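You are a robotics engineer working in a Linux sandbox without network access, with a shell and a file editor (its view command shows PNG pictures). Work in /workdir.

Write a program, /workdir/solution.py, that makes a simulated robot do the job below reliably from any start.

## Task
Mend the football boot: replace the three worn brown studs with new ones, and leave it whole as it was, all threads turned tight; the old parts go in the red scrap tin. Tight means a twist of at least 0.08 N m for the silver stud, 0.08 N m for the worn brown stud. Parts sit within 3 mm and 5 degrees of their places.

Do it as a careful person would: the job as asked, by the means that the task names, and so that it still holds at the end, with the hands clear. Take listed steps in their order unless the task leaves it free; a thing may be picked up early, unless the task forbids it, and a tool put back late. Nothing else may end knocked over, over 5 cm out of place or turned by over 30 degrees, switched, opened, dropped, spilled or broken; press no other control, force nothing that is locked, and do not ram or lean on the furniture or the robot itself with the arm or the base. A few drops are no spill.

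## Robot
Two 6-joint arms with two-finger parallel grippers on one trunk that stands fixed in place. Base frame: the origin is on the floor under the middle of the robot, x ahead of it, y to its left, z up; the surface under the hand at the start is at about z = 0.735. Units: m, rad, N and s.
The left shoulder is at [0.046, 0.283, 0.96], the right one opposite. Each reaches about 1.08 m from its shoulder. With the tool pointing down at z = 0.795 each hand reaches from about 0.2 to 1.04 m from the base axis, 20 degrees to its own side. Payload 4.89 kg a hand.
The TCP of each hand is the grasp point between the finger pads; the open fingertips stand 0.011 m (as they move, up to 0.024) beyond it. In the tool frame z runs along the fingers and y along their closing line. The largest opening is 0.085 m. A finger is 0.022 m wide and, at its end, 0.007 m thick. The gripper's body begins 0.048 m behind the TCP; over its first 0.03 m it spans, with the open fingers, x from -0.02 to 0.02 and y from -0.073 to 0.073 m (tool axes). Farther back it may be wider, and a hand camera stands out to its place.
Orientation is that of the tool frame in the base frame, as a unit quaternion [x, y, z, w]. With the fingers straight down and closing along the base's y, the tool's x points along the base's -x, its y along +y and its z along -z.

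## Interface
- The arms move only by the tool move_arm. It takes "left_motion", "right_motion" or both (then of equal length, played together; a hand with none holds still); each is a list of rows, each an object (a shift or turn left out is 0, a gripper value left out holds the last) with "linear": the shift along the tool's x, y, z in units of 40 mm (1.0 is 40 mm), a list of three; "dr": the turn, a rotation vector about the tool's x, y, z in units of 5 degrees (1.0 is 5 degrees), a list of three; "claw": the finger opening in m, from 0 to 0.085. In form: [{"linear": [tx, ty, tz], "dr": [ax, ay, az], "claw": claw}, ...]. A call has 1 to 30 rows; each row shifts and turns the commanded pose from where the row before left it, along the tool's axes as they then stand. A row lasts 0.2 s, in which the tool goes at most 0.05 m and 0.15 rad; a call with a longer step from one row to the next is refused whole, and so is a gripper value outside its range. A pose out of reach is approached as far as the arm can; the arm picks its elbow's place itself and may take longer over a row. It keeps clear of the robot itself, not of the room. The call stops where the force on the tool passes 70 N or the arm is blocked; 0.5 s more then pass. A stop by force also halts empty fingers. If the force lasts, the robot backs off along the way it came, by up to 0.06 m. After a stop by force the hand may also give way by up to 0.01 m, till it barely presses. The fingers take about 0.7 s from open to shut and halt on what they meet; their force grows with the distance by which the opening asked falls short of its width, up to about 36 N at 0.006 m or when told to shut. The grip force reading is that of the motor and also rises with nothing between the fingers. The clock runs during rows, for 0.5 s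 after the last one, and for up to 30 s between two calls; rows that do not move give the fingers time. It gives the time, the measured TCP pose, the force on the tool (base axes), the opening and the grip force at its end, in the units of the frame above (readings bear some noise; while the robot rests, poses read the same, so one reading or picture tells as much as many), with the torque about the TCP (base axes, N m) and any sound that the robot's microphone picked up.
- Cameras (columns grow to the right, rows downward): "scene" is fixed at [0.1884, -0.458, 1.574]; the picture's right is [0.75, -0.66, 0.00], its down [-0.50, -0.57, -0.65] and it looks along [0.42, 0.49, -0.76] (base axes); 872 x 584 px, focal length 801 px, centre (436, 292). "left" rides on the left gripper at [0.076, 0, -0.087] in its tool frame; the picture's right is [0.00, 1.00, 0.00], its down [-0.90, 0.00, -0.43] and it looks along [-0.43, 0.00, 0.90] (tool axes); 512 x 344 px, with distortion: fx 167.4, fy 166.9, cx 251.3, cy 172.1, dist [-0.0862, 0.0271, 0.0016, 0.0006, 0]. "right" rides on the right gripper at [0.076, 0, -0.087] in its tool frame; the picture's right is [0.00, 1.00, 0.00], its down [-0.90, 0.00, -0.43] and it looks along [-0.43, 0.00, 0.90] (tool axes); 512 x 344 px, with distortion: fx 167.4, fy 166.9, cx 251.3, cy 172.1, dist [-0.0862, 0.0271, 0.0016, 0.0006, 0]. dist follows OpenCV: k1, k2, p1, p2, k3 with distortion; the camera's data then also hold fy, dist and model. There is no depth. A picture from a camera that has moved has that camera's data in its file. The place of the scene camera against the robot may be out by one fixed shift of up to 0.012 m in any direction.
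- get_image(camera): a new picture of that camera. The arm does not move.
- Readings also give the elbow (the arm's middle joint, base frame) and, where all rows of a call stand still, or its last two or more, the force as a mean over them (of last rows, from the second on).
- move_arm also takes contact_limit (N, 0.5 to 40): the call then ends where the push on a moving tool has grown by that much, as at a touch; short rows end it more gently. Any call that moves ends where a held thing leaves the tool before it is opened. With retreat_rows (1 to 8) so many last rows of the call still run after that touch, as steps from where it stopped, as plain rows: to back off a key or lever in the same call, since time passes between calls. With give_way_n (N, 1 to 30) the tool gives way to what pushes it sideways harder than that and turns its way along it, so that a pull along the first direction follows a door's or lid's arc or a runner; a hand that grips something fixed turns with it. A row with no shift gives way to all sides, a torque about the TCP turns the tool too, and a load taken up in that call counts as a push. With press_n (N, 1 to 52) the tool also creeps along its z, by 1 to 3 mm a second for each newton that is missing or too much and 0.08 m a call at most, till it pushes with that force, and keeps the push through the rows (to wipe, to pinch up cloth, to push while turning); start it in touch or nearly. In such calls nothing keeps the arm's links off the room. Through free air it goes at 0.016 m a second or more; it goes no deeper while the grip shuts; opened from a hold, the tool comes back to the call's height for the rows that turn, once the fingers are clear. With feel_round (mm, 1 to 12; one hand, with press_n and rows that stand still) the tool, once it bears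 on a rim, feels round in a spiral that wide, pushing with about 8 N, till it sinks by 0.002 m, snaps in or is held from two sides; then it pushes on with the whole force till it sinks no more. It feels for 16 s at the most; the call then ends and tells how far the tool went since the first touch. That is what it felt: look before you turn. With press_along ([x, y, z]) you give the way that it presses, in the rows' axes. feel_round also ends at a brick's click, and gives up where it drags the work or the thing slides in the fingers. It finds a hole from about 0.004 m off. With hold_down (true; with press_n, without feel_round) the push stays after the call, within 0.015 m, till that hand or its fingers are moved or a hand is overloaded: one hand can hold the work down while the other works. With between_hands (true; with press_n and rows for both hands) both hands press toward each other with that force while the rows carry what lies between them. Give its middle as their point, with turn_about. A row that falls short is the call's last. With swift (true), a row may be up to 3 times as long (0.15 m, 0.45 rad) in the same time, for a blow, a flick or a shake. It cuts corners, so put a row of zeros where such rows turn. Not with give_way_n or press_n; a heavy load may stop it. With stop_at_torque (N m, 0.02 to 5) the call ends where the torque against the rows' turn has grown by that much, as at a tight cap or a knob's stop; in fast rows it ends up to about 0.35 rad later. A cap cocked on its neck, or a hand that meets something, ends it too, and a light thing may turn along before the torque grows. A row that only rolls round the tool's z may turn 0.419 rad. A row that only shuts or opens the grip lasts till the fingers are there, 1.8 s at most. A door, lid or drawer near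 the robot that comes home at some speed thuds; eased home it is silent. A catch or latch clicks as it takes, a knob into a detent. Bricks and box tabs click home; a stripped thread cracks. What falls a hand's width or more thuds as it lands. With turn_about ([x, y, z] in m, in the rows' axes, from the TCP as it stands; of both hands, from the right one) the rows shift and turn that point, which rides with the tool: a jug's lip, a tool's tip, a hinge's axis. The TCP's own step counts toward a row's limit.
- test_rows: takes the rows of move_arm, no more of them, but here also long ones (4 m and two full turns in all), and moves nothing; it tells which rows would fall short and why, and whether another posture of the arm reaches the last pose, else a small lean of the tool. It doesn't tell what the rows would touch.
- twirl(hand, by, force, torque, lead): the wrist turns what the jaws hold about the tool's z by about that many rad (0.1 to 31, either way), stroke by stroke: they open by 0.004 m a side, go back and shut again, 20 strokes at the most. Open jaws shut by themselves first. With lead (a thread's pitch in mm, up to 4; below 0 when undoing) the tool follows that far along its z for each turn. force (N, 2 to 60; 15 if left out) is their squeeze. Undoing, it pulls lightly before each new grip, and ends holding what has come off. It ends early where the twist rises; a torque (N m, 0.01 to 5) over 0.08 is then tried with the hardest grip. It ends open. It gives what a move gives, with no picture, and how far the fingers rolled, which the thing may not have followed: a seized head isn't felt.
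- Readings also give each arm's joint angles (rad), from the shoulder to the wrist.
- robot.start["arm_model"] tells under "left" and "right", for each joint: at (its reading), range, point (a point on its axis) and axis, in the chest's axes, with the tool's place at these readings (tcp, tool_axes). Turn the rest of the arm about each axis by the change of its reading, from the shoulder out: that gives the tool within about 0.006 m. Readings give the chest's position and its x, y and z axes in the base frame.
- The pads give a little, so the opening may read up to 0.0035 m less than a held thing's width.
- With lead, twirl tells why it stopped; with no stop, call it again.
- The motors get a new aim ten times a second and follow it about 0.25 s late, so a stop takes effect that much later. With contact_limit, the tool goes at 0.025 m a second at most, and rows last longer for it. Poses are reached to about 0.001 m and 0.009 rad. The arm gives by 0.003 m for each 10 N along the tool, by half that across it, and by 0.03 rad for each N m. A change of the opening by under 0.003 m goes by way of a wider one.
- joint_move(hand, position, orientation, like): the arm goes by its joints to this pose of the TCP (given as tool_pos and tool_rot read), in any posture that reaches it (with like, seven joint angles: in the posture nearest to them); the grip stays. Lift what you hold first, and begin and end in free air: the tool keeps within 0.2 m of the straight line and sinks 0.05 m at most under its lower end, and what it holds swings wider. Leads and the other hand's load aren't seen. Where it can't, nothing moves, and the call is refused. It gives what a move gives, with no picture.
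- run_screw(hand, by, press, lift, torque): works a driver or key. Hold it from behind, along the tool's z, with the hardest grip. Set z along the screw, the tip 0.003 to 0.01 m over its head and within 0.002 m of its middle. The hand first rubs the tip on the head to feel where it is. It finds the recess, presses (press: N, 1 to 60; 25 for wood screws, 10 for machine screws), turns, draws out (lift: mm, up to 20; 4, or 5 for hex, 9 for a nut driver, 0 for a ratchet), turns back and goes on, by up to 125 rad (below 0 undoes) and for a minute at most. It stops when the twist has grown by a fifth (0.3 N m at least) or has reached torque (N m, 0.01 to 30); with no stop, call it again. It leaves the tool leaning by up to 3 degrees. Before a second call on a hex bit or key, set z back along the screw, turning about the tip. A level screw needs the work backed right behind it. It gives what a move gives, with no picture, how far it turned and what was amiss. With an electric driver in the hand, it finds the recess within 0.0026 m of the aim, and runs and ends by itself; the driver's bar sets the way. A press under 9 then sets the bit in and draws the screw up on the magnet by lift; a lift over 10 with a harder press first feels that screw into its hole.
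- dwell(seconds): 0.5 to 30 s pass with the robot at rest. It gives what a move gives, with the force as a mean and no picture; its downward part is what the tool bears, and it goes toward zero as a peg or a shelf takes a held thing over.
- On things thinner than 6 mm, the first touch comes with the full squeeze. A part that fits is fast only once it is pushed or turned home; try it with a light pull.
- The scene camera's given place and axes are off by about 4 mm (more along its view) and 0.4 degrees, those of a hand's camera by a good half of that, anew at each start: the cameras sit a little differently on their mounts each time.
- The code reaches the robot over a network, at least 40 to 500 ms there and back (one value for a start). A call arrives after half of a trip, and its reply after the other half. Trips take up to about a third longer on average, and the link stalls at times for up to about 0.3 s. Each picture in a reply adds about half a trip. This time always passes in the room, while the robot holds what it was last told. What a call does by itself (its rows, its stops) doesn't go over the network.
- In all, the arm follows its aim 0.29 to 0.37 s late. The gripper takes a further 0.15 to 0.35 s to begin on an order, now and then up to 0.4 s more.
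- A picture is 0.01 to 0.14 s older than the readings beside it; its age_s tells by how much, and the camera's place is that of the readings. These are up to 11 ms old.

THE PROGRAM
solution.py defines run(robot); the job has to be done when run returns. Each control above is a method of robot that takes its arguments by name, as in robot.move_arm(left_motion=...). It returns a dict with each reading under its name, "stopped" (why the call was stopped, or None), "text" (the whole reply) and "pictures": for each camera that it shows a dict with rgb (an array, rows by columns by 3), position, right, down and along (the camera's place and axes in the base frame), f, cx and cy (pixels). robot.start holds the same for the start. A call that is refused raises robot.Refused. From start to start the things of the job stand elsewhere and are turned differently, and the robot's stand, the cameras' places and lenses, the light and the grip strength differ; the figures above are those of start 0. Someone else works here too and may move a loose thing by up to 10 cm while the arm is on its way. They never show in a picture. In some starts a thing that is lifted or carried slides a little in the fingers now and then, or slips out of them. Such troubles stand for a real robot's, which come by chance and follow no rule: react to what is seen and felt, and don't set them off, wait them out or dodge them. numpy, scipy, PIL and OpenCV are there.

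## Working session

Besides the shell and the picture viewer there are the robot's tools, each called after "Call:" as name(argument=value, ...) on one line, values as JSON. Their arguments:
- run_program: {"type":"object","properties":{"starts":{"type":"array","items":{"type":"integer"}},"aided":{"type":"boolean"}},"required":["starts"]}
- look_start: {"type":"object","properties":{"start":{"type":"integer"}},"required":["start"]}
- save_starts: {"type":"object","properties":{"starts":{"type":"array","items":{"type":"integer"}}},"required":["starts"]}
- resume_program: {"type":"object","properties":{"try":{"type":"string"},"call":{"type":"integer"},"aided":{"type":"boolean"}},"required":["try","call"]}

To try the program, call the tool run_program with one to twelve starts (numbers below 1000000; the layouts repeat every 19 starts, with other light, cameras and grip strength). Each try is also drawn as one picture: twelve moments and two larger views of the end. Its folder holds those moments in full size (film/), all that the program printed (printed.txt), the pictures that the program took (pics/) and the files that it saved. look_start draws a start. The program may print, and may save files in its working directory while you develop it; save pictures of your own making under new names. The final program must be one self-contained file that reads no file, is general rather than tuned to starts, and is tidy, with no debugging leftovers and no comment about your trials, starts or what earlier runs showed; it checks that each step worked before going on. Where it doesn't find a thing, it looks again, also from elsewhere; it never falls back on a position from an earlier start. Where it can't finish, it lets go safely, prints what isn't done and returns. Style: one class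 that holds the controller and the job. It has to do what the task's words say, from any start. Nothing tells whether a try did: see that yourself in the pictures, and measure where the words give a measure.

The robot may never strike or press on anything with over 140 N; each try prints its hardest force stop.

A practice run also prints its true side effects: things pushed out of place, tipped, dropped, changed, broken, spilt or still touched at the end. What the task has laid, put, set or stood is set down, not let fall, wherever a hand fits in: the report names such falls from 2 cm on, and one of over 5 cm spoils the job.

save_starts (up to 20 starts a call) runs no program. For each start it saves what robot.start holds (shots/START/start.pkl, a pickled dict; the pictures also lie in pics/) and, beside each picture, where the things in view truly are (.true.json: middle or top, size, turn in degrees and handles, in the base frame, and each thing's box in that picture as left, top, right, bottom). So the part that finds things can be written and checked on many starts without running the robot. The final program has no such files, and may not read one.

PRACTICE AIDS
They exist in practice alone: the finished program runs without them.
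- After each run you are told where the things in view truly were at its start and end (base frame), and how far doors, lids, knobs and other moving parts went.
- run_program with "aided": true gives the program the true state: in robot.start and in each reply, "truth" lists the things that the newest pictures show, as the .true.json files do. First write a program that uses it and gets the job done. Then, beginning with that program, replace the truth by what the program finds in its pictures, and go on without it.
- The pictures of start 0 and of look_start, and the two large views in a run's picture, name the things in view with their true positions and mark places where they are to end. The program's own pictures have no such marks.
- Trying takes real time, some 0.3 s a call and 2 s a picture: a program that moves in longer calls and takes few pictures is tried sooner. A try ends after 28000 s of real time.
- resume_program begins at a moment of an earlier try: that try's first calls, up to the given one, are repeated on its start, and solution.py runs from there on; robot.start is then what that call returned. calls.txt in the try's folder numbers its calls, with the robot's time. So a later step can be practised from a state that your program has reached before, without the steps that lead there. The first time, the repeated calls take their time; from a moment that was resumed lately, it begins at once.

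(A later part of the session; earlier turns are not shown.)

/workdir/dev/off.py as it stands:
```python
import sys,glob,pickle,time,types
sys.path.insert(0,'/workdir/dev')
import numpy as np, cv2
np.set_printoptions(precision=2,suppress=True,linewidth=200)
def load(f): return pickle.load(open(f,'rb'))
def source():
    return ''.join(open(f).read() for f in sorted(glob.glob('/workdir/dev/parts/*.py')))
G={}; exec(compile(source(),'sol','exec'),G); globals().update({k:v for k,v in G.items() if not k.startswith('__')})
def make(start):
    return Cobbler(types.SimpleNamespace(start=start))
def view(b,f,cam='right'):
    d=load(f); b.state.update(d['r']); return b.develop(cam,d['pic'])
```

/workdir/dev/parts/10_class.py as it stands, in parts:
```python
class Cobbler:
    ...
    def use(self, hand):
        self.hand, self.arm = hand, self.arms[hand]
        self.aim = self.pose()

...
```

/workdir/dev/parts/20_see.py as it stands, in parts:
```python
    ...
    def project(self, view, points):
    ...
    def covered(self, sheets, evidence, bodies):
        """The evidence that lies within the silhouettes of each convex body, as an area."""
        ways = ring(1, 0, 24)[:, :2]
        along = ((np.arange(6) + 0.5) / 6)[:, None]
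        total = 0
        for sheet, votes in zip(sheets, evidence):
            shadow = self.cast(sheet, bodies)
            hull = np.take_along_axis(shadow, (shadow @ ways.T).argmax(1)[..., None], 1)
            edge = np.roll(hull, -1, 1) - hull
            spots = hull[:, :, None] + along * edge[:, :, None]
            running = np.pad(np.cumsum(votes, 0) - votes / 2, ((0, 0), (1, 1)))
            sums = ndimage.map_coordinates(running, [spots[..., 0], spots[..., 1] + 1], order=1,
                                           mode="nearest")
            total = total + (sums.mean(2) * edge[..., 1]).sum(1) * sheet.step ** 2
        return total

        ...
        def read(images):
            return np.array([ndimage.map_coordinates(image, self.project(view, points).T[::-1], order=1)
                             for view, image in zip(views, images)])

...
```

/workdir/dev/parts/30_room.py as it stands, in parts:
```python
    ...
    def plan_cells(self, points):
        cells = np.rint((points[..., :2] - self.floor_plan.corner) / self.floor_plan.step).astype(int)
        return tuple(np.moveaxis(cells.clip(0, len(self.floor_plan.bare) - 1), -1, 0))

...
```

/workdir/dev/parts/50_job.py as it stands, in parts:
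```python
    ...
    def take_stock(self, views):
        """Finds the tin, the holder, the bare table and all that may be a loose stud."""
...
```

Call:
run_program(starts=[57,58,60,62,63,69,70,73,74,61,64,72], aided=true)

```text
start 57: the program ran to its end; ended at 1201 s after 623 calls; force stops 0; side effects: none; picture: runs/017_start57/film.png
truly, at the start (base frame, m): silver stud middle [0.519, 0.054, 0.746], turned -129.0 degrees; silver stud middle [0.599, 0.048, 0.853], turned -90.0 degrees; silver stud middle [0.549, -0.074, 0.853], turned -90.0 degrees; silver stud middle [0.599, 0.106, 0.746], turned -164.0 degrees; silver stud middle [0.669, -0.163, 0.746], turned -68.0 degrees; silver stud middle [0.606, -0.13, 0.853], turned -90.0 degrees; worn brown stud middle [0.557, 0.048, 0.849], turned -90.0 degrees; worn brown stud middle [0.607, -0.074, 0.849], turned -90.0 degrees; worn brown stud middle [0.556, -0.13, 0.849], turned -90.0 degrees; scrap tin top [0.578, -0.263, 0.739], turned -90.0 degrees; red scrap tin middle [0.578, -0.263, 0.749], turned -90.0 degrees; stud holder middle [0.578, 0.142, 0.745], turned -90.0 degrees; red lace middle [0.569, 0.312, 0.745]; red lace tip middle [0.565, 0.322, 0.738], turned -91.0 degrees; leaflet middle [0.841, -0.08, 0.868], turned -100.0 degrees
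truly, at the end (base frame, m): silver stud middle [0.607, -0.074, 0.853], turned -129.0 degrees; silver stud middle [0.599, 0.048, 0.853], turned -90.0 degrees; silver stud middle [0.549, -0.074, 0.853], turned -90.0 degrees; silver stud middle [0.556, -0.13, 0.853], turned -13.0 degrees; silver stud middle [0.557, 0.048, 0.853], turned -58.0 degrees; silver stud middle [0.606, -0.13, 0.853], turned -90.0 degrees; worn brown stud middle [0.572, -0.262, 0.747], turned 59.0 degrees; worn brown stud middle [0.602, -0.259, 0.747], turned 0.0 degrees; worn brown stud middle [0.546, -0.263, 0.747], turned -60.0 degrees; scrap tin top [0.578, -0.263, 0.739], turned -90.0 degrees; leaflet middle [0.841, -0.08, 0.868], turned -100.0 degrees; stud holder middle [0.578, 0.143, 0.745], turned -90.0 degrees; red scrap tin middle [0.578, -0.263, 0.749], turned -90.0 degrees; red lace middle [0.569, 0.312, 0.745]; red lace tip middle [0.565, 0.322, 0.738], turned -91.0 degrees
[('silver', True), ('silver', True), ('silver', True), ('silver', True), ('silver', True), ('silver', True)]

start 58: the program ran to its end; ended at 447 s after 270 calls; force stops 0; side effects: none; picture: runs/017_start58/film.png
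truly, at the start (base frame, m): silver stud middle [0.489, 0.016, 0.746], turned -50.0 degrees; silver stud middle [0.649, -0.002, 0.853], turned -90.0 degrees; silver stud middle [0.599, -0.124, 0.853], turned -90.0 degrees; silver stud middle [0.656, 0.046, 0.746], turned -144.0 degrees; silver stud middle [0.55, 0.139, 0.746], turned -13.0 degrees; silver stud middle [0.656, -0.18, 0.853], turned -90.0 degrees; worn brown stud middle [0.607, -0.002, 0.849], turned -90.0 degrees; worn brown stud middle [0.657, -0.124, 0.849], turned -90.0 degrees; worn brown stud middle [0.606, -0.18, 0.849], turned -90.0 degrees; scrap tin top [0.526, -0.136, 0.739], turned -37.0 degrees; stud holder middle [0.628, 0.092, 0.745], turned -90.0 degrees; red lace middle [0.62, 0.262, 0.745]; red lace tip middle [0.615, 0.272, 0.738], turned -91.0 degrees; red scrap tin middle [0.526, -0.136, 0.749], turned -37.0 degrees
truly, at the end (base frame, m): silver stud middle [0.489, 0.016, 0.746], turned -50.0 degrees; silver stud middle [0.649, -0.002, 0.853], turned -90.0 degrees; silver stud middle [0.599, -0.124, 0.853], turned -90.0 degrees; silver stud middle [0.656, 0.046, 0.746], turned -144.0 degrees; silver stud middle [0.55, 0.139, 0.746], turned -13.0 degrees; silver stud middle [0.656, -0.18, 0.853], turned -90.0 degrees; worn brown stud middle [0.607, -0.002, 0.849], turned -90.0 degrees; worn brown stud middle [0.657, -0.124, 0.849], turned -90.0 degrees; worn brown stud middle [0.606, -0.18, 0.849], turned -90.0 degrees; scrap tin top [0.526, -0.136, 0.739], turned -37.0 degrees; red scrap tin middle [0.526, -0.136, 0.749], turned -37.0 degrees; stud holder middle [0.628, 0.092, 0.745], turned -90.0 degrees; leaflet middle [0.914, -0.149, 0.868], turned -88.0 degrees;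 red lace middle [0.62, 0.262, 0.745]
the fingers met something on their way to a mounted stud
the fingers met something on their way to a mounted stud
the fingers met something on their way to a mounted stud
the fingers met something on their way to a mounted stud
the fingers met something on their way to a mounted stud
the fingers met something on their way to a mounted stud
the fingers met something on their way to a mounted stud
the fingers met something on their way to a mounted stud
the fingers met something on their way to a mounted stud
the fingers met something on their way to a mounted stud
the fingers met something on their way to a mounted stud
the fingers met something on their way to a mounted stud
the fingers met something on their way to a mounted stud
the fingers met something on their way to a mounted stud
the fingers met something on their way to a mounted stud
the fingers met something on their way to a mounted stud
the fingers met something on their way to a mounted stud
the fingers met something on their way to a mounted stud
the fingers met something on their way to a mounted stud
the fingers met something on their way to a mounted stud
the fingers met something on their way to a mounted stud
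the fingers met something on their way to a mounted stud
the fingers met something on their way to a mounted stud
the fingers met something on their way to a mounted stud
the fingers met something on their way to a mounted stud
the fingers met something on their way to a mounted stud
the fingers met something on their way to a mounted stud
the fingers met something on their way to a mounted stud
the fingers met something on their way to a mounted stud
[('silver', True), ('silver', False), ('silver', False), ('silver', False), ('silver', False), ('silver', False)]

start 60: the program ran to its end; ended at 1107 s after 585 calls; force stops 0; side effects: none; picture: runs/017_start60/film.png
truly, at the start (base frame, m): silver stud middle [0.665, -0.062, 0.746], turned -145.0 degrees; silver stud middle [0.799, -0.052, 0.853], turned -90.0 degrees; silver stud middle [0.749, -0.174, 0.853], turned -90.0 degrees; silver stud middle [0.678, -0.214, 0.746], turned -137.0 degrees; silver stud middle [0.644, -0.136, 0.746], turned 113.0 degrees; silver stud middle [0.806, -0.23, 0.853], turned -90.0 degrees; worn brown stud middle [0.757, -0.052, 0.849], turned -90.0 degrees; worn brown stud middle [0.807, -0.174, 0.849], turned -90.0 degrees; worn brown stud middle [0.756, -0.23, 0.849], turned -90.0 degrees; scrap tin top [0.778, -0.363, 0.739], turned -90.0 degrees; red scrap tin middle [0.778, -0.363, 0.749], turned -90.0 degrees
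truly, at the end (base frame, m): silver stud middle [0.807, -0.174, 0.853], turned 159.0 degrees; silver stud middle [0.799, -0.052, 0.853], turned -90.0 degrees; silver stud middle [0.749, -0.174, 0.853], turned -90.0 degrees; silver stud middle [0.757, -0.052, 0.853], turned 49.0 degrees; silver stud middle [0.756, -0.23, 0.853], turned 36.0 degrees; silver stud middle [0.806, -0.23, 0.853], turned -90.0 degrees; worn brown stud middle [0.772, -0.363, 0.747], turned 60.0 degrees; worn brown stud middle [0.803, -0.36, 0.747], turned 0.0 degrees; worn brown stud middle [0.748, -0.363, 0.747], turned 0.0 degrees; scrap tin top [0.778, -0.363, 0.739], turned -90.0 degrees; leaflet middle [0.967, -0.199, 0.868], turned -92.0 degrees; stud holder middle [0.778, 0.042, 0.745], turned -90.0 degrees; red scrap tin middle [0.778, -0.363, 0.749], turned -90.0 degrees; red lace middle [0.77, 0.213, 0.745]
[('silver', True), ('silver', True), ('silver', True), ('silver', True), ('silver', True), ('silver', True)]

start 62: the program ran to its end; ended at 889 s after 481 calls; force stops 0; side effects: boot stud is still touched; picture: runs/017_start62/film.png
truly, at the start (base frame, m): silver stud middle [0.49, 0.085, 0.743], turned -115.0 degrees; silver stud middle [0.699, -0.002, 0.853], turned -90.0 degrees; silver stud middle [0.649, -0.124, 0.853], turned -90.0 degrees; silver stud middle [0.778, -0.074, 0.746], turned 32.0 degrees; silver stud middle [0.699, 0.15, 0.743], turned -164.0 degrees; silver stud middle [0.706, -0.18, 0.853], turned -90.0 degrees; worn brown stud middle [0.657, -0.002, 0.849], turned -90.0 degrees; worn brown stud middle [0.707, -0.124, 0.849], turned -90.0 degrees; worn brown stud middle [0.656, -0.18, 0.849], turned -90.0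 degrees; scrap tin top [0.59, -0.252, 0.739], turned -106.0 degrees; red lace middle [0.67, 0.263, 0.745]; red lace tip middle [0.665, 0.272, 0.738], turned -91.0 degrees; red scrap tin middle [0.59, -0.252, 0.749], turned -106.0 degrees; stud holder middle [0.611, 0.117, 0.745], turned -97.0 degrees; lacing chart middle [0.988, 0.402, 0.87], turned -90.0 degrees
truly, at the end (base frame, m): silver stud middle [0.498, 0.053, 0.743], turned -58.0 degrees; silver stud middle [0.699, -0.002, 0.853], turned -90.0 degrees; silver stud middle [0.649, -0.124, 0.853], turned -90.0 degrees; silver stud middle [0.778, -0.074, 0.746], turned 32.0 degrees; silver stud middle [0.676, -0.098, 0.971], turned -87.0 degrees; silver stud middle [0.706, -0.18, 0.853], turned -90.0 degrees; worn brown stud middle [0.585, -0.25, 0.746], turned 36.0 degrees; worn brown stud middle [0.597, -0.268, 0.747], turned 74.0 degrees; worn brown stud middle [0.602, -0.238, 0.747], turned 78.0 degrees; scrap tin top [0.588, -0.25, 0.739], turned -107.0 degrees; red scrap tin middle [0.588, -0.25, 0.749], turned -107.0 degrees; leaflet middle [0.943, -0.197, 0.868], turned -97.0 degrees; stud holder middle [0.611, 0.117, 0.745], turned -97.0 degrees; red lace middle [0.67, 0.263, 0.745]
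the fingers did not close on a stud's hexagon
there is no room to set a stud down
there is no room to set a stud down
there is no room to set a stud down
there is no room to set a stud down
there is no room to set a stud down
there is no room to set a stud down
there is no room to set a stud down
there is no room to set a stud down
[('silver', True), (None, False), (None, False), ('silver', True), ('silver', True), (None, False)]

start 63: the program ran to its end; ended at 1014 s after 541 calls; force stops 0; side effects: none; picture: runs/017_start63/film.png
truly, at the start (base frame, m): silver stud middle [0.535, -0.047, 0.746], turned 156.0 degrees; silver stud middle [0.699, -0.002, 0.853], turned -90.0 degrees; silver stud middle [0.649, -0.124, 0.853], turned -90.0 degrees; silver stud middle [0.601, -0.057, 0.746], turned 144.0 degrees; silver stud middle [0.63, 0.134, 0.746], turned 45.0 degrees; silver stud middle [0.706, -0.18, 0.853], turned -90.0 degrees; worn brown stud middle [0.657, -0.002, 0.849], turned -90.0 degrees; worn brown stud middle [0.707, -0.124, 0.849], turned -90.0 degrees; worn brown stud middle [0.656, -0.18, 0.849], turned -90.0 degrees; scrap tin top [0.706, -0.266, 0.739], turned 122.0 degrees; stud holder middle [0.678, 0.092, 0.745], turned -90.0 degrees; red scrap tin middle [0.706, -0.266, 0.749], turned 122.0 degrees; red lace middle [0.67, 0.262, 0.745]; red lace tip middle [0.665, 0.272, 0.738], turned -91.0 degrees
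truly, at the end (base frame, m): silver stud middle [0.656, -0.18, 0.853], turned -20.0 degrees; silver stud middle [0.699, -0.002, 0.853], turned -90.0 degrees; silver stud middle [0.649, -0.124, 0.853], turned -90.0 degrees; silver stud middle [0.657, -0.002, 0.853], turned 112.0 degrees; silver stud middle [0.707, -0.124, 0.853], turned 103.0 degrees; silver stud middle [0.706, -0.18, 0.853], turned -90.0 degrees; worn brown stud middle [0.706, -0.274, 0.746], turned 79.0 degrees; worn brown stud middle [0.717, -0.249, 0.746], turned 130.0 degrees; worn brown stud middle [0.681, -0.266, 0.747], turned 120.0 degrees; leaflet middle [0.895, -0.118, 0.868], turned -90.0 degrees; red scrap tin middle [0.704, -0.269, 0.749], turned 122.0 degrees; stud holder middle [0.678, 0.092, 0.745], turned -90.0 degrees; red lace middle [0.67, 0.262, 0.745]
[('silver', True), ('silver', True), ('silver', True), ('silver', True), ('silver', True), ('silver', True)]

start 69: the program ran to its end; ended at 1209 s after 663 calls; force stops 0; side effects: none; picture: runs/017_start69/film.png
truly, at the start (base frame, m): silver stud middle [0.721, -0.085, 0.746], turned 131.0 degrees; silver stud middle [0.849, 0.048, 0.853], turned -90.0 degrees; silver stud middle [0.799, -0.074, 0.853], turned -90.0 degrees; silver stud middle [0.908, -0.066, 0.746], turned 132.0 degrees; silver stud middle [0.758, 0.164, 0.746], turned 85.0 degrees; silver stud middle [0.856, -0.13, 0.853], turned -90.0 degrees; worn brown stud middle [0.807, 0.048, 0.849], turned -90.0 degrees; worn brown stud middle [0.857, -0.074, 0.849], turned -90.0 degrees; worn brown stud middle [0.806, -0.13, 0.849], turned -90.0 degrees; scrap tin top [0.845, -0.209, 0.739], turned 71.0 degrees; stud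 holder middle [0.758, 0.124, 0.745], turned -53.0 degrees
truly, at the end (base frame, m): silver stud middle [0.807, 0.048, 0.853], turned -65.0 degrees; silver stud middle [0.849, 0.048, 0.853], turned -90.0 degrees; silver stud middle [0.799, -0.074, 0.853], turned -90.0 degrees; silver stud middle [0.806, -0.13, 0.853], turned -79.0 degrees; silver stud middle [0.857, -0.074, 0.853], turned -77.0 degrees; silver stud middle [0.856, -0.13, 0.853], turned -90.0 degrees; worn brown stud middle [0.869, -0.208, 0.747], turned 106.0 degrees; worn brown stud middle [0.829, -0.221, 0.747], turned 75.0 degrees; scrap tin top [0.845, -0.209, 0.739], turned 71.0 degrees; red scrap tin middle [0.845, -0.209, 0.749], turned 71.0 degrees; stud holder middle [0.758, 0.124, 0.745], turned -53.0 degrees; leaflet middle [1.097, -0.12, 0.868], turned -94.0 degrees; red lace middle [0.82, 0.312, 0.745]
[('silver', True), ('silver', True), ('silver', True), ('silver', True), ('silver', True), ('silver', True)]

start 70: the program ran to its end; ended at 648 s after 364 calls; force stops 0; side effects: boot stud is still touched; picture: runs/017_start70/film.png
truly, at the start (base frame, m): silver stud middle [0.64, 0.219, 0.746], turned -112.0 degrees; silver stud middle [0.749, 0.048, 0.853], turned -90.0 degrees; silver stud middle [0.699, -0.074, 0.853], turned -90.0 degrees; silver stud middle [0.67, 0.094, 0.743], turned 156.0 degrees; silver stud middle [0.839, -0.14, 0.746], turned -7.0 degrees; silver stud middle [0.756, -0.13, 0.853], turned -90.0 degrees; worn brown stud middle [0.707, 0.048, 0.849], turned -90.0 degrees; worn brown stud middle [0.757, -0.074, 0.849], turned -90.0 degrees; worn brown stud middle [0.706, -0.13, 0.849], turned -90.0 degrees; scrap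 tin top [0.619, -0.124, 0.739], turned 134.0 degrees; red scrap tin middle [0.619, -0.124, 0.749], turned 134.0 degrees; stud holder middle [0.728, 0.142, 0.745], turned -90.0 degrees; red lace middle [0.719, 0.313, 0.745]; red lace tip middle [0.715, 0.322, 0.738], turned -91.0 degrees
truly, at the end (base frame, m): silver stud middle [0.64, 0.219, 0.746], turned -112.0 degrees; silver stud middle [0.749, 0.048, 0.853], turned -90.0 degrees; silver stud middle [0.699, -0.074, 0.853], turned -90.0 degrees; silver stud middle [0.731, -0.047, 0.974], turned -72.0 degrees; silver stud middle [0.839, -0.14, 0.746], turned -7.0 degrees; silver stud middle [0.756, -0.13, 0.853], turned -90.0 degrees; worn brown stud middle [0.614, -0.127, 0.747], turned 90.0 degrees; worn brown stud middle [0.636, -0.107, 0.747], turned 30.0 degrees; worn brown stud middle [0.597, -0.142, 0.747], turned 45.0 degrees; scrap tin top [0.619, -0.124, 0.739], turned 134.0 degrees; red scrap tin middle [0.619, -0.124, 0.749], turned 134.0 degrees; stud holder middle [0.728, 0.142, 0.745], turned -90.0 degrees; leaflet middle [1.024, -0.131, 0.868], turned -89.0 degrees; red lace middle [0.719, 0.313, 0.745]
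there is no room to set a stud down
there is no room to set a stud down
there is no room to set a stud down
there is no room to set a stud down
there is no room to set a stud down
there is no room to set a stud down
there is no room to set a stud down
there is no room to set a stud down
there is no room to set a stud down
there is no room to set a stud down
there is no room to set a stud down
there is no room to set a stud down
there is no room to set a stud down
there is no room to set a stud down
there is no room to set a stud down
there is no room to set a stud down
there is no room to set a stud down
there is no room to set a stud down
[('silver', True), (None, False), (None, False), ('silver', True), ('silver', True), (None, False)]

start 73: the program ran to its end; ended at 1298 s after 678 calls; force stops 0; side effects: none; picture: runs/017_start73/film.png
truly, at the start (base frame, m): silver stud middle [0.614, -0.003, 0.746], turned -155.0 degrees; silver stud middle [0.599, -0.152, 0.853], turned -90.0 degrees; silver stud middle [0.549, -0.274, 0.853], turned -90.0 degrees; silver stud middle [0.673, -0.005, 0.746], turned 129.0 degrees; silver stud middle [0.597, -0.097, 0.746], turned -4.0 degrees; silver stud middle [0.606, -0.33, 0.853], turned -90.0 degrees; worn brown stud middle [0.557, -0.152, 0.849], turned -90.0 degrees; worn brown stud middle [0.607, -0.274, 0.849], turned -90.0 degrees; worn brown stud middle [0.556, -0.33, 0.849], turned -90.0 degrees; scrap tin top [0.482, -0.322, 0.739], turned -156.0 degrees; stud holder middle [0.578, -0.058, 0.745], turned -90.0 degrees; red scrap tin middle [0.482, -0.322, 0.749], turned -156.0 degrees; red lace middle [0.57, 0.112, 0.745]; red lace tip middle [0.565, 0.122, 0.738], turned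 -91.0 degrees; leaflet middle [0.823, -0.268, 0.868], turned -77.0 degrees
truly, at the end (base frame, m): silver stud middle [0.607, -0.274, 0.853], turned -104.0 degrees; silver stud middle [0.599, -0.152, 0.853], turned -90.0 degrees; silver stud middle [0.549, -0.274, 0.853], turned -90.0 degrees; silver stud middle [0.556, -0.33, 0.853], turned -110.0 degrees; silver stud middle [0.557, -0.152, 0.853], turned -75.0 degrees; silver stud middle [0.606, -0.33, 0.853], turned -90.0 degrees; worn brown stud middle [0.478, -0.335, 0.746], turned 23.0 degrees; worn brown stud middle [0.475, -0.293, 0.747], turned 30.0 degrees; worn brown stud middle [0.5, -0.331, 0.747], turned 30.0 degrees; scrap tin top [0.483, -0.324, 0.739], turned -156.0 degrees; red scrap tin middle [0.483, -0.324, 0.749], turned -156.0 degrees; leaflet middle [0.823, -0.268, 0.868], turned -77.0 degrees; stud holder middle [0.578, -0.058, 0.745], turned -90.0 degrees; red lace middle [0.57, 0.112, 0.745]; red lace tip middle [0.565, 0.122, 0.738], turned -91.0 degrees
[('silver', True), ('silver', True), ('silver', True), ('silver', True), ('silver', True), ('silver', True)]

start 74: the program ran to its end; ended at 1112 s after 610 calls; force stops 0; side effects: none; picture: runs/017_start74/film.png
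truly, at the start (base frame, m): silver stud middle [0.742, 0.099, 0.746], turned -134.0 degrees; silver stud middle [0.799, 0.048, 0.853], turned -90.0 degrees; silver stud middle [0.749, -0.074, 0.853], turned -90.0 degrees; silver stud middle [0.883, -0.028, 0.746], turned -107.0 degrees; silver stud middle [0.654, 0.035, 0.746], turned -47.0 degrees; silver stud middle [0.806, -0.13, 0.853], turned -90.0 degrees; worn brown stud middle [0.757, 0.048, 0.849], turned -90.0 degrees; worn brown stud middle [0.807, -0.074, 0.849], turned -90.0 degrees; worn brown stud middle [0.756, -0.13, 0.849], turned -90.0 degrees; scrap tin top [0.775, -0.207, 0.739], turned 125.0 degrees; red scrap tin middle [0.775, -0.207, 0.749], turned 125.0 degrees; red lace middle [0.769, 0.313, 0.745]; red lace tip middle [0.765, 0.322, 0.738], turned -91.0 degrees; stud holder middle [0.778, 0.142, 0.745], turned -90.0 degrees
truly, at the end (base frame, m): silver stud middle [0.807, -0.074, 0.853], turned 45.0 degrees; silver stud middle [0.799, 0.048, 0.853], turned -90.0 degrees; silver stud middle [0.749, -0.074, 0.853], turned -90.0 degrees; silver stud middle [0.756, -0.13, 0.853], turned -137.0 degrees; silver stud middle [0.757, 0.048, 0.853], turned 40.0 degrees; silver stud middle [0.806, -0.13, 0.853], turned -90.0 degrees; worn brown stud middle [0.76, -0.219, 0.746], turned 17.0 degrees; worn brown stud middle [0.787, -0.215, 0.747], turned 120.0 degrees; worn brown stud middle [0.749, -0.236, 0.747], turned -4.0 degrees; scrap tin top [0.775, -0.207, 0.739], turned 125.0 degrees; red scrap tin middle [0.775, -0.207, 0.749], turned 125.0 degrees; leaflet middle [1.039, -0.081, 0.868], turned -81.0 degrees; stud holder middle [0.778, 0.142, 0.745], turned -90.0 degrees; red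 lace middle [0.769, 0.313, 0.745]
[('silver', True), ('silver', True), ('silver', True), ('silver', True), ('silver', True), ('silver', True)]

start 61: the program ran to its end; ended at 416 s after 218 calls; force stops 0; side effects: worn stud is still touched; picture: runs/017_start61/film.png
truly, at the start (base frame, m): silver stud middle [0.594, 0.161, 0.746], turned -80.0 degrees; silver stud middle [0.699, 0.048, 0.853], turned -90.0 degrees; silver stud middle [0.649, -0.074, 0.853], turned -90.0 degrees; silver stud middle [0.789, -0.117, 0.746], turned -143.0 degrees; silver stud middle [0.772, 0.13, 0.746], turned 45.0 degrees; silver stud middle [0.706, -0.13, 0.853], turned -90.0 degrees; worn brown stud middle [0.657, 0.048, 0.849], turned -90.0 degrees; worn brown stud middle [0.707, -0.074, 0.849], turned -90.0 degrees; worn brown stud middle [0.656, -0.13, 0.849], turned -90.0 degrees; scrap tin top [0.685, -0.207, 0.739], turned 111.0 degrees; red scrap tin middle [0.685, -0.207, 0.749], turned 111.0 degrees; stud holder middle [0.678, 0.142, 0.745], turned -90.0 degrees; red lace middle [0.669, 0.313, 0.745]; leaflet middle [0.935, -0.076, 0.868], turned -96.0 degrees; red lace tip middle [0.665, 0.322, 0.738], turned -91.0 degrees
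truly, at the end (base frame, m): silver stud middle [0.594, 0.161, 0.746], turned -80.0 degrees; silver stud middle [0.699, 0.048, 0.853], turned -90.0 degrees; silver stud middle [0.649, -0.074, 0.853], turned -90.0 degrees; silver stud middle [0.789, -0.117, 0.746], turned -143.0 degrees; silver stud middle [0.772, 0.13, 0.746], turned 45.0 degrees; silver stud middle [0.706, -0.13, 0.853], turned -90.0 degrees; worn brown stud middle [0.682, -0.216, 0.747], turned 45.0 degrees; worn brown stud middle [0.678, -0.048, 0.969], turned 20.0 degrees; worn brown stud middle [0.656, -0.13, 0.849], turned -90.0 degrees; scrap tin top [0.685, -0.207, 0.739], turned 111.0 degrees; red scrap tin middle [0.685, -0.207, 0.749], turned 111.0 degrees; leaflet middle [0.935, -0.076, 0.868], turned -96.0 degrees; stud holder middle [0.678, 0.142, 0.745], turned -90.0 degrees; red lace middle [0.669, 0.313, 0.745]; red lace tip middle [0.665, 0.322, 0.738], turned -91.0 degrees
ose is now the measured one
the hand did not get where it was sent: stopped in row 3 (right hand): the arm was blocked (forearm on something outside); the commanded pose is now the measured one
the hand did not get where it was sent: stopped in row 3 (right hand): the arm was blocked (forearm on something outside); the commanded pose is now the measured one
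the hand did not get where it was sent: stopped in row 3 (right hand): the arm was blocked; the commanded pose is now the measured one
the hand did not get where it was sent: stopped in row 3 (right hand): the arm was blocked (forearm on something outside); the commanded pose is now the measured one
the hand did not get where it was sent: stopped in row 3 (right hand): the arm was blocked (forearm on something outside); the commanded pose is now the measured one
the hand did not get where it was sent: stopped in row 3 (right hand): the arm was blocked (forearm on something outside); the commanded pose is now the measured one
the hand did not get where it was sent: stopped in row 3 (right hand): the arm was blocked (forearm on something outside); the commanded pose is now the measured one
the hand did not get where it was sent: stopped in row 3 (right hand): the arm was blocked (forearm on something outside); the commanded pose is now the measured one
the hand did not get where it was sent: stopped in row 3 (right hand): the arm was blocked (forearm on something outside); the commanded pose is now the measured one
the hand did not get where it was sent: stopped in row 3 (right hand): the arm was blocked (forearm on something outside); the commanded pose is now the measured one
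the hand did not get where it was sent: stopped in row 3 (right hand): the arm was blocked (forearm on something outside); the commanded pose is now the measured one
the hand did not get where it was sent: stopped in row 3 (right hand): the arm was blocked; the commanded pose is now the measured one
the hand did not get where it was sent: stopped in row 3 (right hand): the arm was blocked; the commanded pose is now the measured one
the hand did not get where it was sent: stopped in row 3 (right hand): the arm was blocked (forearm on something outside); the commanded pose is now the measured one
the hand did not get where it was sent: stopped in row 3 (right hand): the arm was blocked; the commanded pose is now the measured one
[('silver', False), (None, False), (None, False), ('silver', False), ('silver', False), ('brown', False)]

start 64: the program ran to its end; ended at 1093 s after 535 calls; force stops 0; side effects: none; picture: runs/017_start64/film.png
truly, at the start (base frame, m): silver stud middle [0.607, 0.151, 0.746], turned 126.0 degrees; silver stud middle [0.649, -0.002, 0.853], turned -90.0 degrees; silver stud middle [0.599, -0.124, 0.853], turned -90.0 degrees; silver stud middle [0.496, -0.055, 0.746], turned 55.0 degrees; silver stud middle [0.537, -0.037, 0.746], turned 54.0 degrees; silver stud middle [0.656, -0.18, 0.853], turned -90.0 degrees; worn brown stud middle [0.607, -0.002, 0.849], turned -90.0 degrees; worn brown stud middle [0.657, -0.124, 0.849], turned -90.0 degrees; worn brown stud middle [0.606, -0.18, 0.849], turned -90.0 degrees; scrap tin top [0.514, -0.159, 0.739], turned -146.0 degrees; stud holder middle [0.628, 0.092, 0.745], turned -90.0 degrees; red lace middle [0.62, 0.262, 0.745]; red lace tip middle [0.615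, 0.272, 0.738], turned -91.0 degrees; red scrap tin middle [0.514, -0.159, 0.749], turned -146.0 degrees; leaflet middle [0.845, -0.119, 0.868], turned -87.0 degrees
truly, at the end (base frame, m): silver stud middle [0.657, -0.124, 0.853], turned -15.0 degrees; silver stud middle [0.649, -0.002, 0.853], turned -90.0 degrees; silver stud middle [0.599, -0.124, 0.853], turned -90.0 degrees; silver stud middle [0.606, -0.18, 0.853], turned -140.0 degrees; silver stud middle [0.607, -0.002, 0.853], turned 57.0 degrees; silver stud middle [0.656, -0.18, 0.853], turned -90.0 degrees; worn brown stud middle [0.51, -0.167, 0.747], turned -15.0 degrees; worn brown stud middle [0.517, -0.137, 0.747], turned 30.0 degrees; worn brown stud middle [0.531, -0.161, 0.747], turned 30.0 degrees; scrap tin top [0.514, -0.159, 0.739], turned -146.0 degrees; leaflet middle [0.845, -0.119, 0.868], turned -87.0 degrees; red scrap tin middle [0.514, -0.159, 0.749], turned -146.0 degrees; stud holder middle [0.628, 0.092, 0.745], turned -90.0 degrees; red lace middle [0.62, 0.262, 0.745]
[('silver', True), ('silver', True), ('silver', True), ('silver', True), ('silver', True), ('silver', True)]

start 72: the program ran to its end; ended at 1397 s after 675 calls; force stops 0; side effects: none; picture: runs/017_start72/film.png
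truly, at the start (base frame, m): silver stud middle [0.585, -0.181, 0.746], turned 123.0 degrees; silver stud middle [0.699, -0.052, 0.853], turned -90.0 degrees; silver stud middle [0.649, -0.174, 0.853], turned -90.0 degrees; silver stud middle [0.775, 0.123, 0.746], turned 158.0 degrees; silver stud middle [0.757, -0.016, 0.746], turned -94.0 degrees; silver stud middle [0.706, -0.23, 0.853], turned -90.0 degrees; worn brown stud middle [0.657, -0.052, 0.849], turned -90.0 degrees; worn brown stud middle [0.707, -0.174, 0.849], turned -90.0 degrees; worn brown stud middle [0.656, -0.23, 0.849], turned -90.0 degrees; scrap tin top [0.68, -0.291, 0.739], turned -142.0 degrees; red scrap tin middle [0.68, -0.291, 0.749], turned -142.0 degrees; red lace middle [0.67, 0.213, 0.745]; stud holder middle [0.678, 0.042, 0.745], turned -90.0 degrees; red lace tip middle [0.665, 0.222, 0.738], turned -91.0 degrees
truly, at the end (base frame, m): silver stud middle [0.657, -0.052, 0.853], turned 129.0 degrees; silver stud middle [0.699, -0.052, 0.853], turned -90.0 degrees; silver stud middle [0.649, -0.174, 0.853], turned -90.0 degrees; silver stud middle [0.775, 0.123, 0.746], turned 158.0 degrees; silver stud middle [0.707, -0.174, 0.853], turned 87.0 degrees; silver stud middle [0.706, -0.23, 0.853], turned -90.0 degrees; worn brown stud middle [0.705, -0.314, 0.746], turned 117.0 degrees; worn brown stud middle [0.671, -0.299, 0.747], turned 60.0 degrees; worn brown stud middle [0.692, -0.309, 0.746], turned -72.0 degrees; scrap tin top [0.68, -0.291, 0.739], turned -142.0 degrees; red scrap tin middle [0.68, -0.291, 0.749], turned -142.0 degrees; leaflet middle [0.923, -0.113, 0.868], turned -86.0 degrees; stud holder middle [0.678, 0.042, 0.745], turned -90.0 degrees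; red lace middle [0.67, 0.213, 0.745]
there is no room to set a stud down
there is no room to take a silver stud
there is no room to take a silver stud
there is no room to take a silver stud
[('silver', True), ('silver', True), ('silver', True), ('silver', True), ('silver', True), (None, False)]
```

```bash
cd /workdir; for s in 58 61 62 70 72; do echo == $s; grep "MEASURE\|GRASP\|STOCK" runs/017_start$s/log.txt | cut -c1-260; done; grep -n -B8 -m1 "blocked" runs/017_start61/log.txt | cut -c1-200; head -22 runs/017_start58/log.txt | cut -c1-200
```

```text
== 58
   STOCK tin None [('s', [0.505, 0.01], 0.23), ('s', [0.704, 0.047], 0.17)]
== 61
   STOCK tin (array([ 0.685 , -0.2053,  0.7352]), 113, np.float64(0.36)) [('s', [0.595, 0.161], 0.44), ('s', [0.771, 0.131], 0.43), ('s', [0.79, -0.115], 0.38), ('s', [0.814, 0.368], 0.15), ('s', [0.916, 0.245], 0.14), ('s', [0.811, -0.266], 0.14)]
== 62
   STOCK tin (array([ 0.5894, -0.2513,  0.7351]), 73, np.float64(0.73)) [('s', [0.491, 0.085], 0.44), ('s', [0.698, 0.15], 0.4), ('s', [0.778, -0.072], 0.35), ('s', [0.919, 0.198], 0.17), ('b', [0.616, -0.314], 0.17), ('s', [0.865, 0.018], 0.14), ('s', [0.817,
   MEASURE silver [12, 13, 14] [0.4871 0.0866 0.7439] t108 y337 m0.59 [([0.49, 0.085, 0.743], -115.0, 108)]
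   GRASP to t90 ('after -18', array([ 0. ,  0. , 19.5]), 'room 30.8')
   MEASURE silver [15, 16, 17] [0.4265 0.0003 0.7439] t108 y352 m0.88 [([0.43, -0.001, 0.743], -107.0, 90)]
   GRASP to t90 ('after -18', array([ 0. ,  0. , 19.5]), 'room 40.0')
   MEASURE silver [18, 19, 20] [0.4337 0.0017 0.7439] t108 y0 m0.64 [([0.436, 0.001, 0.743], -89.0, 108)]
   GRASP to t90 ('after -18', array([ 0. ,  0. , 19.5]), 'room 40.0')
   MEASURE silver [21, 22, 23] [0.4268 0.002  0.7439] t108 y0 m0.87 [([0.431, 0.002, 0.743], -90.0, 90)]
   GRASP to t90 ('after -18', array([ 0. ,  0. , 19.5]), 'room 40.0')
   MEASURE silver [24, 25, 26] [0.4348 0.0021 0.7439] t108 y0 m0.54 [([0.437, 0.001, 0.743], -90.0, 108)]
   GRASP to t90 ('after -18', array([ 0. ,  0. , 19.5]), 'room 40.0')
   MEASURE silver [27, 28, 29] [0.4255 0.0018 0.7439] t108 y7 m0.87 [([0.429, 0.002, 0.743], -90.0, 90)]
   GRASP to t90 ('after -18', array([ 0. ,  0. , 19.5]), 'room 40.0')
   MEASURE silver [30, 31, 32] [0.4225 0.0252 0.7443] t0 y37 m-0.92 []
   MEASURE silver [33, 34, 35] [0.6989 0.1475 0.7431] t90 y97 m0.92 [([0.699, 0.15, 0.743], -164.0, 90)]
   GRASP to t0 ('after 70', array([-3.5   , -0.    , 21.0437]), 'room 3.6')
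== 70
   STOCK tin (array([ 0.6203, -0.1243,  0.735 ]), 131, np.float64(0.68)) [('s', [0.67, 0.095], 0.47), ('s', [0.839, -0.139], 0.41), ('s', [0.64, 0.222], 0.34), ('s', [0.866, 0.369], 0.15), ('s', [0.916, 0.072], 0.14), ('s', [0.965, 0.245], 0.13)]
   MEASURE silver [12, 13, 14] [0.6689 0.0935 0.743 ] t90 y67 m0.85 [([0.67, 0.094, 0.743], 156.0, 90)]
   GRASP to t0 None
   GRASP to t90 ('after 30', array([-3.5, -0. , 19.5]), 'room 0.5')
   MEASURE silver [15, 16, 17] [ 0.5027 -0.0492  0.743 ] t90 y59 m0.89 [([0.504, -0.049, 0.743], 149.0, 90)]
   GRASP to t0 ('after 70', array([-3.5   , -0.    , 21.0437]), 'room 37.9')
== 72
   STOCK tin (array([ 0.681 , -0.2931,  0.7353]), 217, np.float64(0.36)) [('s', [0.586, -0.18], 0.47), ('s', [0.758, -0.015], 0.38)]
   MEASURE silver [14, 15, 16] [ 0.5852 -0.1807  0.7445] t0 y29 m0.84 [([0.585, -0.181, 0.746], 123.0, 0)]
   GRASP to t0 ('after 0', array([ 0. ,  0. , 19.5]), 'room 6.4')
   MEASURE silver [17, 18, 19] [ 0.7577 -0.0157  0.7445] t0 y0 m0.86 [([0.757, -0.016, 0.746], -94.0, 0)]
   GRASP to t0 ('after 0', array([ 3.5,  0. , 19.5]), 'room 7.0')
   STOCK tin (array([ 0.681 , -0.2919,  0.7353]), 39, np.float64(0.29)) []
   STOCK tin (array([ 0.681 , -0.2923,  0.7353]), 39, np.float64(0.28)) []
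   STOCK tin (array([ 0.6809, -0.2927,  0.7353]), 39, np.float64(0.29)) [('s', [0.818, 0.046], 0.23), ('s', [0.815, 0.082], 0.19)]
   MEASURE silver [32, 33, 34] [0.8255 0.0698 0.7441] t108 y217 m0.55 []
   GRASP to t90 None
   GRASP to t108 None
   MEASURE silver [35, 36, 37] [0.8237 0.0686 0.7437] t44 y14 m0.42 []
   MEASURE silver [38, 39, 40] [0.8219 0.0854 0.7437] t44 y7 m0.44 []
   STOCK tin (array([ 0.6807, -0.2912,  0.7353]), 37, np.float64(0.28)) [('s', [0.818, 0.046], 0.23), ('s', [0.815, 0.084], 0.16)]
   MEASURE silver [45, 46, 47] [0.8213 0.0674 0.7437] t44 y14 m0.59 []
   GRASP to t0 None
   GRASP to t44 None
   MEASURE silver [48, 49, 50] [0.8333 0.0746 0.7437] t44 y97 m0.42 []
   MEASURE silver [51, 52, 53] [0.8321 0.0875 0.7437] t44 y7 m0.42 []
   STOCK tin (array([ 0.681 , -0.2927,  0.7353]), 219, np.float64(0.29)) [('s', [0.818, 0.046], 0.23), ('s', [0.815, 0.084], 0.17)]
   MEASURE silver [58, 59, 60] [0.8249 0.071  0.7441] t108 y217 m0.52 []
   GRASP to t90 None
   GRASP to t108 None
   MEASURE silver [61, 62, 63] [0.8381 0.0698 0.7433] t90 y119 m0.45 []
   MEASURE silver [64, 65, 66] [0.8327 0.0881 0.7437] t44 y7 m0.35 []
   STOCK tin (array([ 0.6807, -0.2911,  0.7353]), 37, np.float64(0.28)) []
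   STOCK tin (array([ 0.6807, -0.2919,  0.7353]), 38, np.float64(0.28)) [('s', [0.818, 0.046], 0.23), ('s', [0.815, 0.084], 0.18)]
153-325 threaded<unscrew 3 [ 0.7075 -0.0738  0.8836] e [ 1.8 -0.2  5.5] lean 0.1 q -2.76 gap 0.0162 F [0.2, -0.5, -0.3] Mz 0.01   Tw[0.707, -0.074, 0.86] y176 t0 f0.852
154-   feel mean force 0.04
155-328 unscrew 1 [ 0.7081 -0.0734  0.908 ] e [2.4 0.2 4.9] lean 0.1 q -2.76 gap 0.0162 F [0.1, 0.6, -1.5] Mz 0.01   Tw[0.707, -0.073, 0.884] y176 t0 f0.877
156-330 travel<views_from<discard 5 [ 0.6201 -0.2625  0.9079] e [-2.6  0.9  4.7] lean 0.2 q -2.83 gap 0.0162 F [-0.5, 0.2, 0.3] Mz 0.01   Tw[0.62, -0.262, 0.885] y165 t0 f0.877
157-   PIC 8
158-332 travel<views_from<discard 4 [ 0.6585 -0.1261  0.9074] e [-0.4  2.1  4.2] lean 0.2 q -2.62 gap 0.0162 F [0.1, 0.7, -0.1] Mz -0.03   Tw[0.658, -0.126, 0.884] y165 t0 f0.876
159-   PIC 9
160-336 travel<approach<set_down<discard 1 [ 0.6588 -0.1274  0.9196] e [-0.1  0.8  4.4] lean 0.2 q -2.62 gap 0.0162 F [-0.1, -0.1, -0.4] Mz -0.01   Tw[0.658, -0.127, 0.896] y165 t0 f0.888
161:340 travel<approach<set_down<discard 12 [ 0.8649 -0.4333  0.9211] e [-15.1  22.7   5.9] lean 0.2 q -1.60 gap 0.0162 F [0.7, -0.4, 0.6] Mz -0.02  row 12: the arm was blocked; the commanded pose is 
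5 begin 8 [0.3591 0.2842 1.2895] e [-1.  -1.7 -0.4] lean 0.3 q 0.01 gap 0.0852 F [-0.3, 0.2, 1.0] Mz 0.02   
7 begin 7 [ 0.626  -0.1001  1.035 ] e [ 1.  -0.2  0.7] lean 0.4 q 0.00 gap 0.0 F [0.7, 0.1, 0.1] Mz 0.01   
   PIC 1
10 begin 4 [ 0.6295 -0.0634  0.9   ] e [-0.  -0.3  0.7] lean 0.3 q 0.00 gap 0.0 F [-0.2, -0.3, -0.4] Mz -0.03   
15 begin 26 [ 0.6293 -0.0633  0.868 ] e [-0.2 -0.2 18.7] lean 0.3 q 0.00 gap 0.0 F [0.9, 0.6, 1.3] Mz 0.0 [2] row 19: the force on the tool changed by as much a 
16 begin 2 [ 0.6293 -0.0635  0.9276] e [-0.2 -0.4 -0.4] lean 0.2 q 0.00 gap 0.0 F [0.4, -0.5, 0.1] Mz 0.0   
21 travel<views_from<circle_boot<begin 14 [ 0.861  -0.3418  0.929 ] e [-0.4 -0.8 -0.5] lean 0.4 q -2.35 gap 0.0 F [0.7, 0.4, -0.5] Mz 0.01   
   PIC 2
25 travel<views_from<circle_boot<begin 12 [ 0.8613 -0.3414  0.9293] e [-0.1 -0.4 -0.2] lean 0.4 q -0.80 gap 0.0 F [-0.8, -0.4, 0.0] Mz 0.0   
   PIC 3
29 travel<views_from<circle_boot<begin 11 [ 0.8303 -0.2259  0.9295] e [-0.  -0.8  0. ] lean 0.2 q 0.80 gap 0.0 F [0.7, -0.6, 0.5] Mz 0.0   
   PIC 4
33 travel<views_from<circle_boot<begin 12 [ 0.8303 -0.2253  0.9295] e [-0.  -0.2  0. ] lean 0.3 q 2.35 gap 0.0 F [-0.1, 0.1, 0.3] Mz -0.01   
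   PIC 5
   STOCK tin None [('s', [0.505, 0.01], 0.23), ('s', [0.704, 0.047], 0.17)]
56 travel<approach<take_hold<tighten 21 [ 0.6453 -0.0075  0.9152] e [-0.1 -0.1  0. ] lean 0.3 q -0.21 gap 0.0269 F [-0.8, -0.4, -0.1] Mz 0.01   
58 travel<approach<take_hold<tighten 2 [ 0.6457 -0.0077  0.8927] e [ 0.3 -0.3 -0.2] lean 0.3 q -0.21 gap 0.0269 F [-0.9, 0.3, 1.0] Mz 0.0 [6]  
60 lower<approach<take_hold<tighten 4 [ 0.6454 -0.0077  0.8832] e [ 0.  -0.3  0.1] lean 0.3 q -0.21 gap 0.0269 F [-0.7, 0.2, 0.2] Mz -0.01 [2.5]  Ts[0.649, -0.002, 0.853] y-90 t0 f0.842
62 lower<approach<take_hold<tighten 4 [ 0.6456 -0.0076  0.8728] e [ 0.2 -0.2 -0. ] lean 0.3 q -0.21 gap 0.0269 F [-0.3, -0.7, 0.1] Mz 0.01 [2.5]  Ts[0.649, -0.002, 0.853] y-90 t0 f0.842
64 grip<take_hold<tighten 1 [ 0.6441 -0.0056  0.8731] e [-1.3  1.8  0.3] lean 0.5 q -0.21 gap 0.017 F [-3.4, 5.1, 0.6] Mz -0.07   Ts[0.649, -0.002, 0.853] y-90 t0 f0.842
66 roll<turn<tighten 38 [ 0.6433 -0.0054  0.8731] e [-2.1  2.   0.7] lean 0.5 q -0.09 gap 0.0162 F [1.5, 1.6, 0.3] Mz -0.13 [0.15] row 4: the torque grew by the amount asked; the co Ts[0.649, -0.002, 
   feel moment 0.007
```

View /workdir/runs/017_start61/film.png

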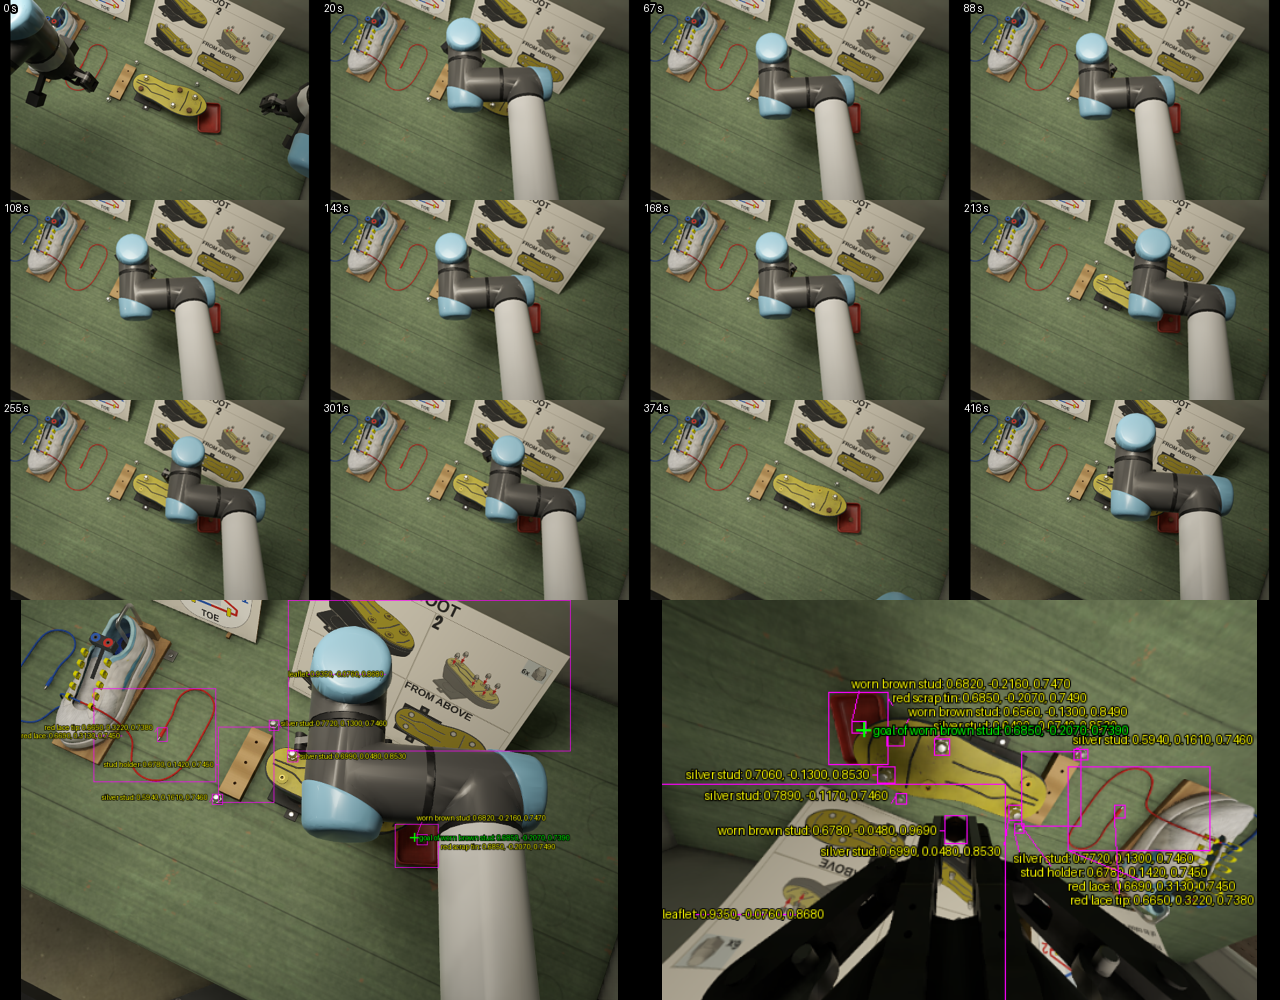

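```bash
cd /workdir/dev; python3 - <<'EOF'
def sub(f,a,b,n=1):
    s=open(f).read(); assert a in s,(f,a); open(f,'w').write(s.replace(a,b,n))
sub('parts/20_see.py','''            spots = hull[:, :, None] + along * edge[:, :, None]
            running = np.pad(np.cumsum(votes, 0) - votes / 2, ((0, 0), (1, 1)))
            sums = ndimage.map_coordinates(running, [spots[..., 0], spots[..., 1] + 1], order=1,
                                           mode="nearest")
            total = total + (sums.mean(2) * edge[..., 1]).sum(1) * sheet.step ** 2
''','''            rows, columns = np.moveaxis(hull[:, :, None] + along * edge[:, :, None], -1, 0)
            middle = 0 * rows + rows.mean((1, 2), keepdims=True)
            running = np.pad(np.cumsum(votes, 0) - votes / 2, ((0, 0), (1, 1)))
            at_edge, at_middle = (ndimage.map_coordinates(running, [row, columns + 1], order=1, mode="nearest")
                                  for row in (rows, middle))
            total = total + ((at_edge - at_middle).mean(2) * edge[..., 1]).sum(1) * sheet.step ** 2
''')
EOF
cat >> off.py <<'EOF'

def world(b,D):
    b.mount=D['mount']; b.table=D['table']
    for k,v in pickle.loads(D['world']).items(): setattr(b,k,v)
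def scene(run,ns):
    d=glob.glob('/workdir/runs/'+run)[0]
    b=make(load(d+'/start.pkl')); b.use('right'); V=[]
    for n in ns:
        f=d+'/p%03d.pkl'%n; D=load(f); world(b,D); v=view(b,f); v.rgb=D['pic']['rgb']; V.append(v)
    return b,V
def crop(b,v,at,half=22,size=200,gain=None):
    c=b.project(v,np.array(at)); s=size/(2*half)
    M=np.array([[s,0,size/2-s*c[0]],[0,s,size/2-s*c[1]]])
    im=cv2.warpAffine(v.rgb,M,(size,size),flags=cv2.INTER_CUBIC)[...,::-1].astype(float)
    return (255*(im/max(np.percentile(im,99.5),1))**0.7).clip(0,255).astype(np.uint8)
EOF
cat > t9.py <<'EOF'
from off import *
rows=[]
for ns,at in (((12,13,14),(0.49,0.085,0.743)),((15,16,17),(0.43,-0.001,0.743)),((18,19,20),(0.436,0.001,0.743)),((21,22,23),(0.431,0.002,0.743))):
    b,V=scene('017_start62',ns); rows.append(np.hstack([crop(b,v,at) for v in V]))
b,V=scene('017_start72',range(1,6)); b.boot=pickle.loads(load('../runs/017_start72/p006.pkl')['world'])['boot']
D=load('../runs/017_start72/p006.pkl'); world(b,D); b.take_stock(V)
print(b.tin,b.holder)
m=np.dstack([(b.floor_plan.bare>0)*200,(b.floor_plan.clutter[0]<0)*150,(b.floor_plan.clutter[3]<0)*255]).astype(np.uint8)
c=b.plan_cells(np.array([0.775,0.123,0.746])); cv2.circle(m,(int(c[1]),int(c[0])),8,(255,255,255),1)
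m=m[::-1,::-1]
right=np.vstack([cv2.resize(m,(512,456)),V[0].rgb[...,::-1]])
cv2.imwrite('m.png',np.hstack([np.vstack(rows),right]))
EOF
python3 t9.py
```

```text
namespace(at=array([ 0.68, -0.29,  0.74]), yaw=np.float64(0.6508715028710262), score=np.float64(0.0031292539978328244), match=np.float64(0.3555970550833287)) namespace(at=array([0.68, 0.04, 0.74]), yaw=np.float64(1.5904391839377536), score=np.float64(0.0033741746307002635), match=np.float64(0.5477556225029411))
```

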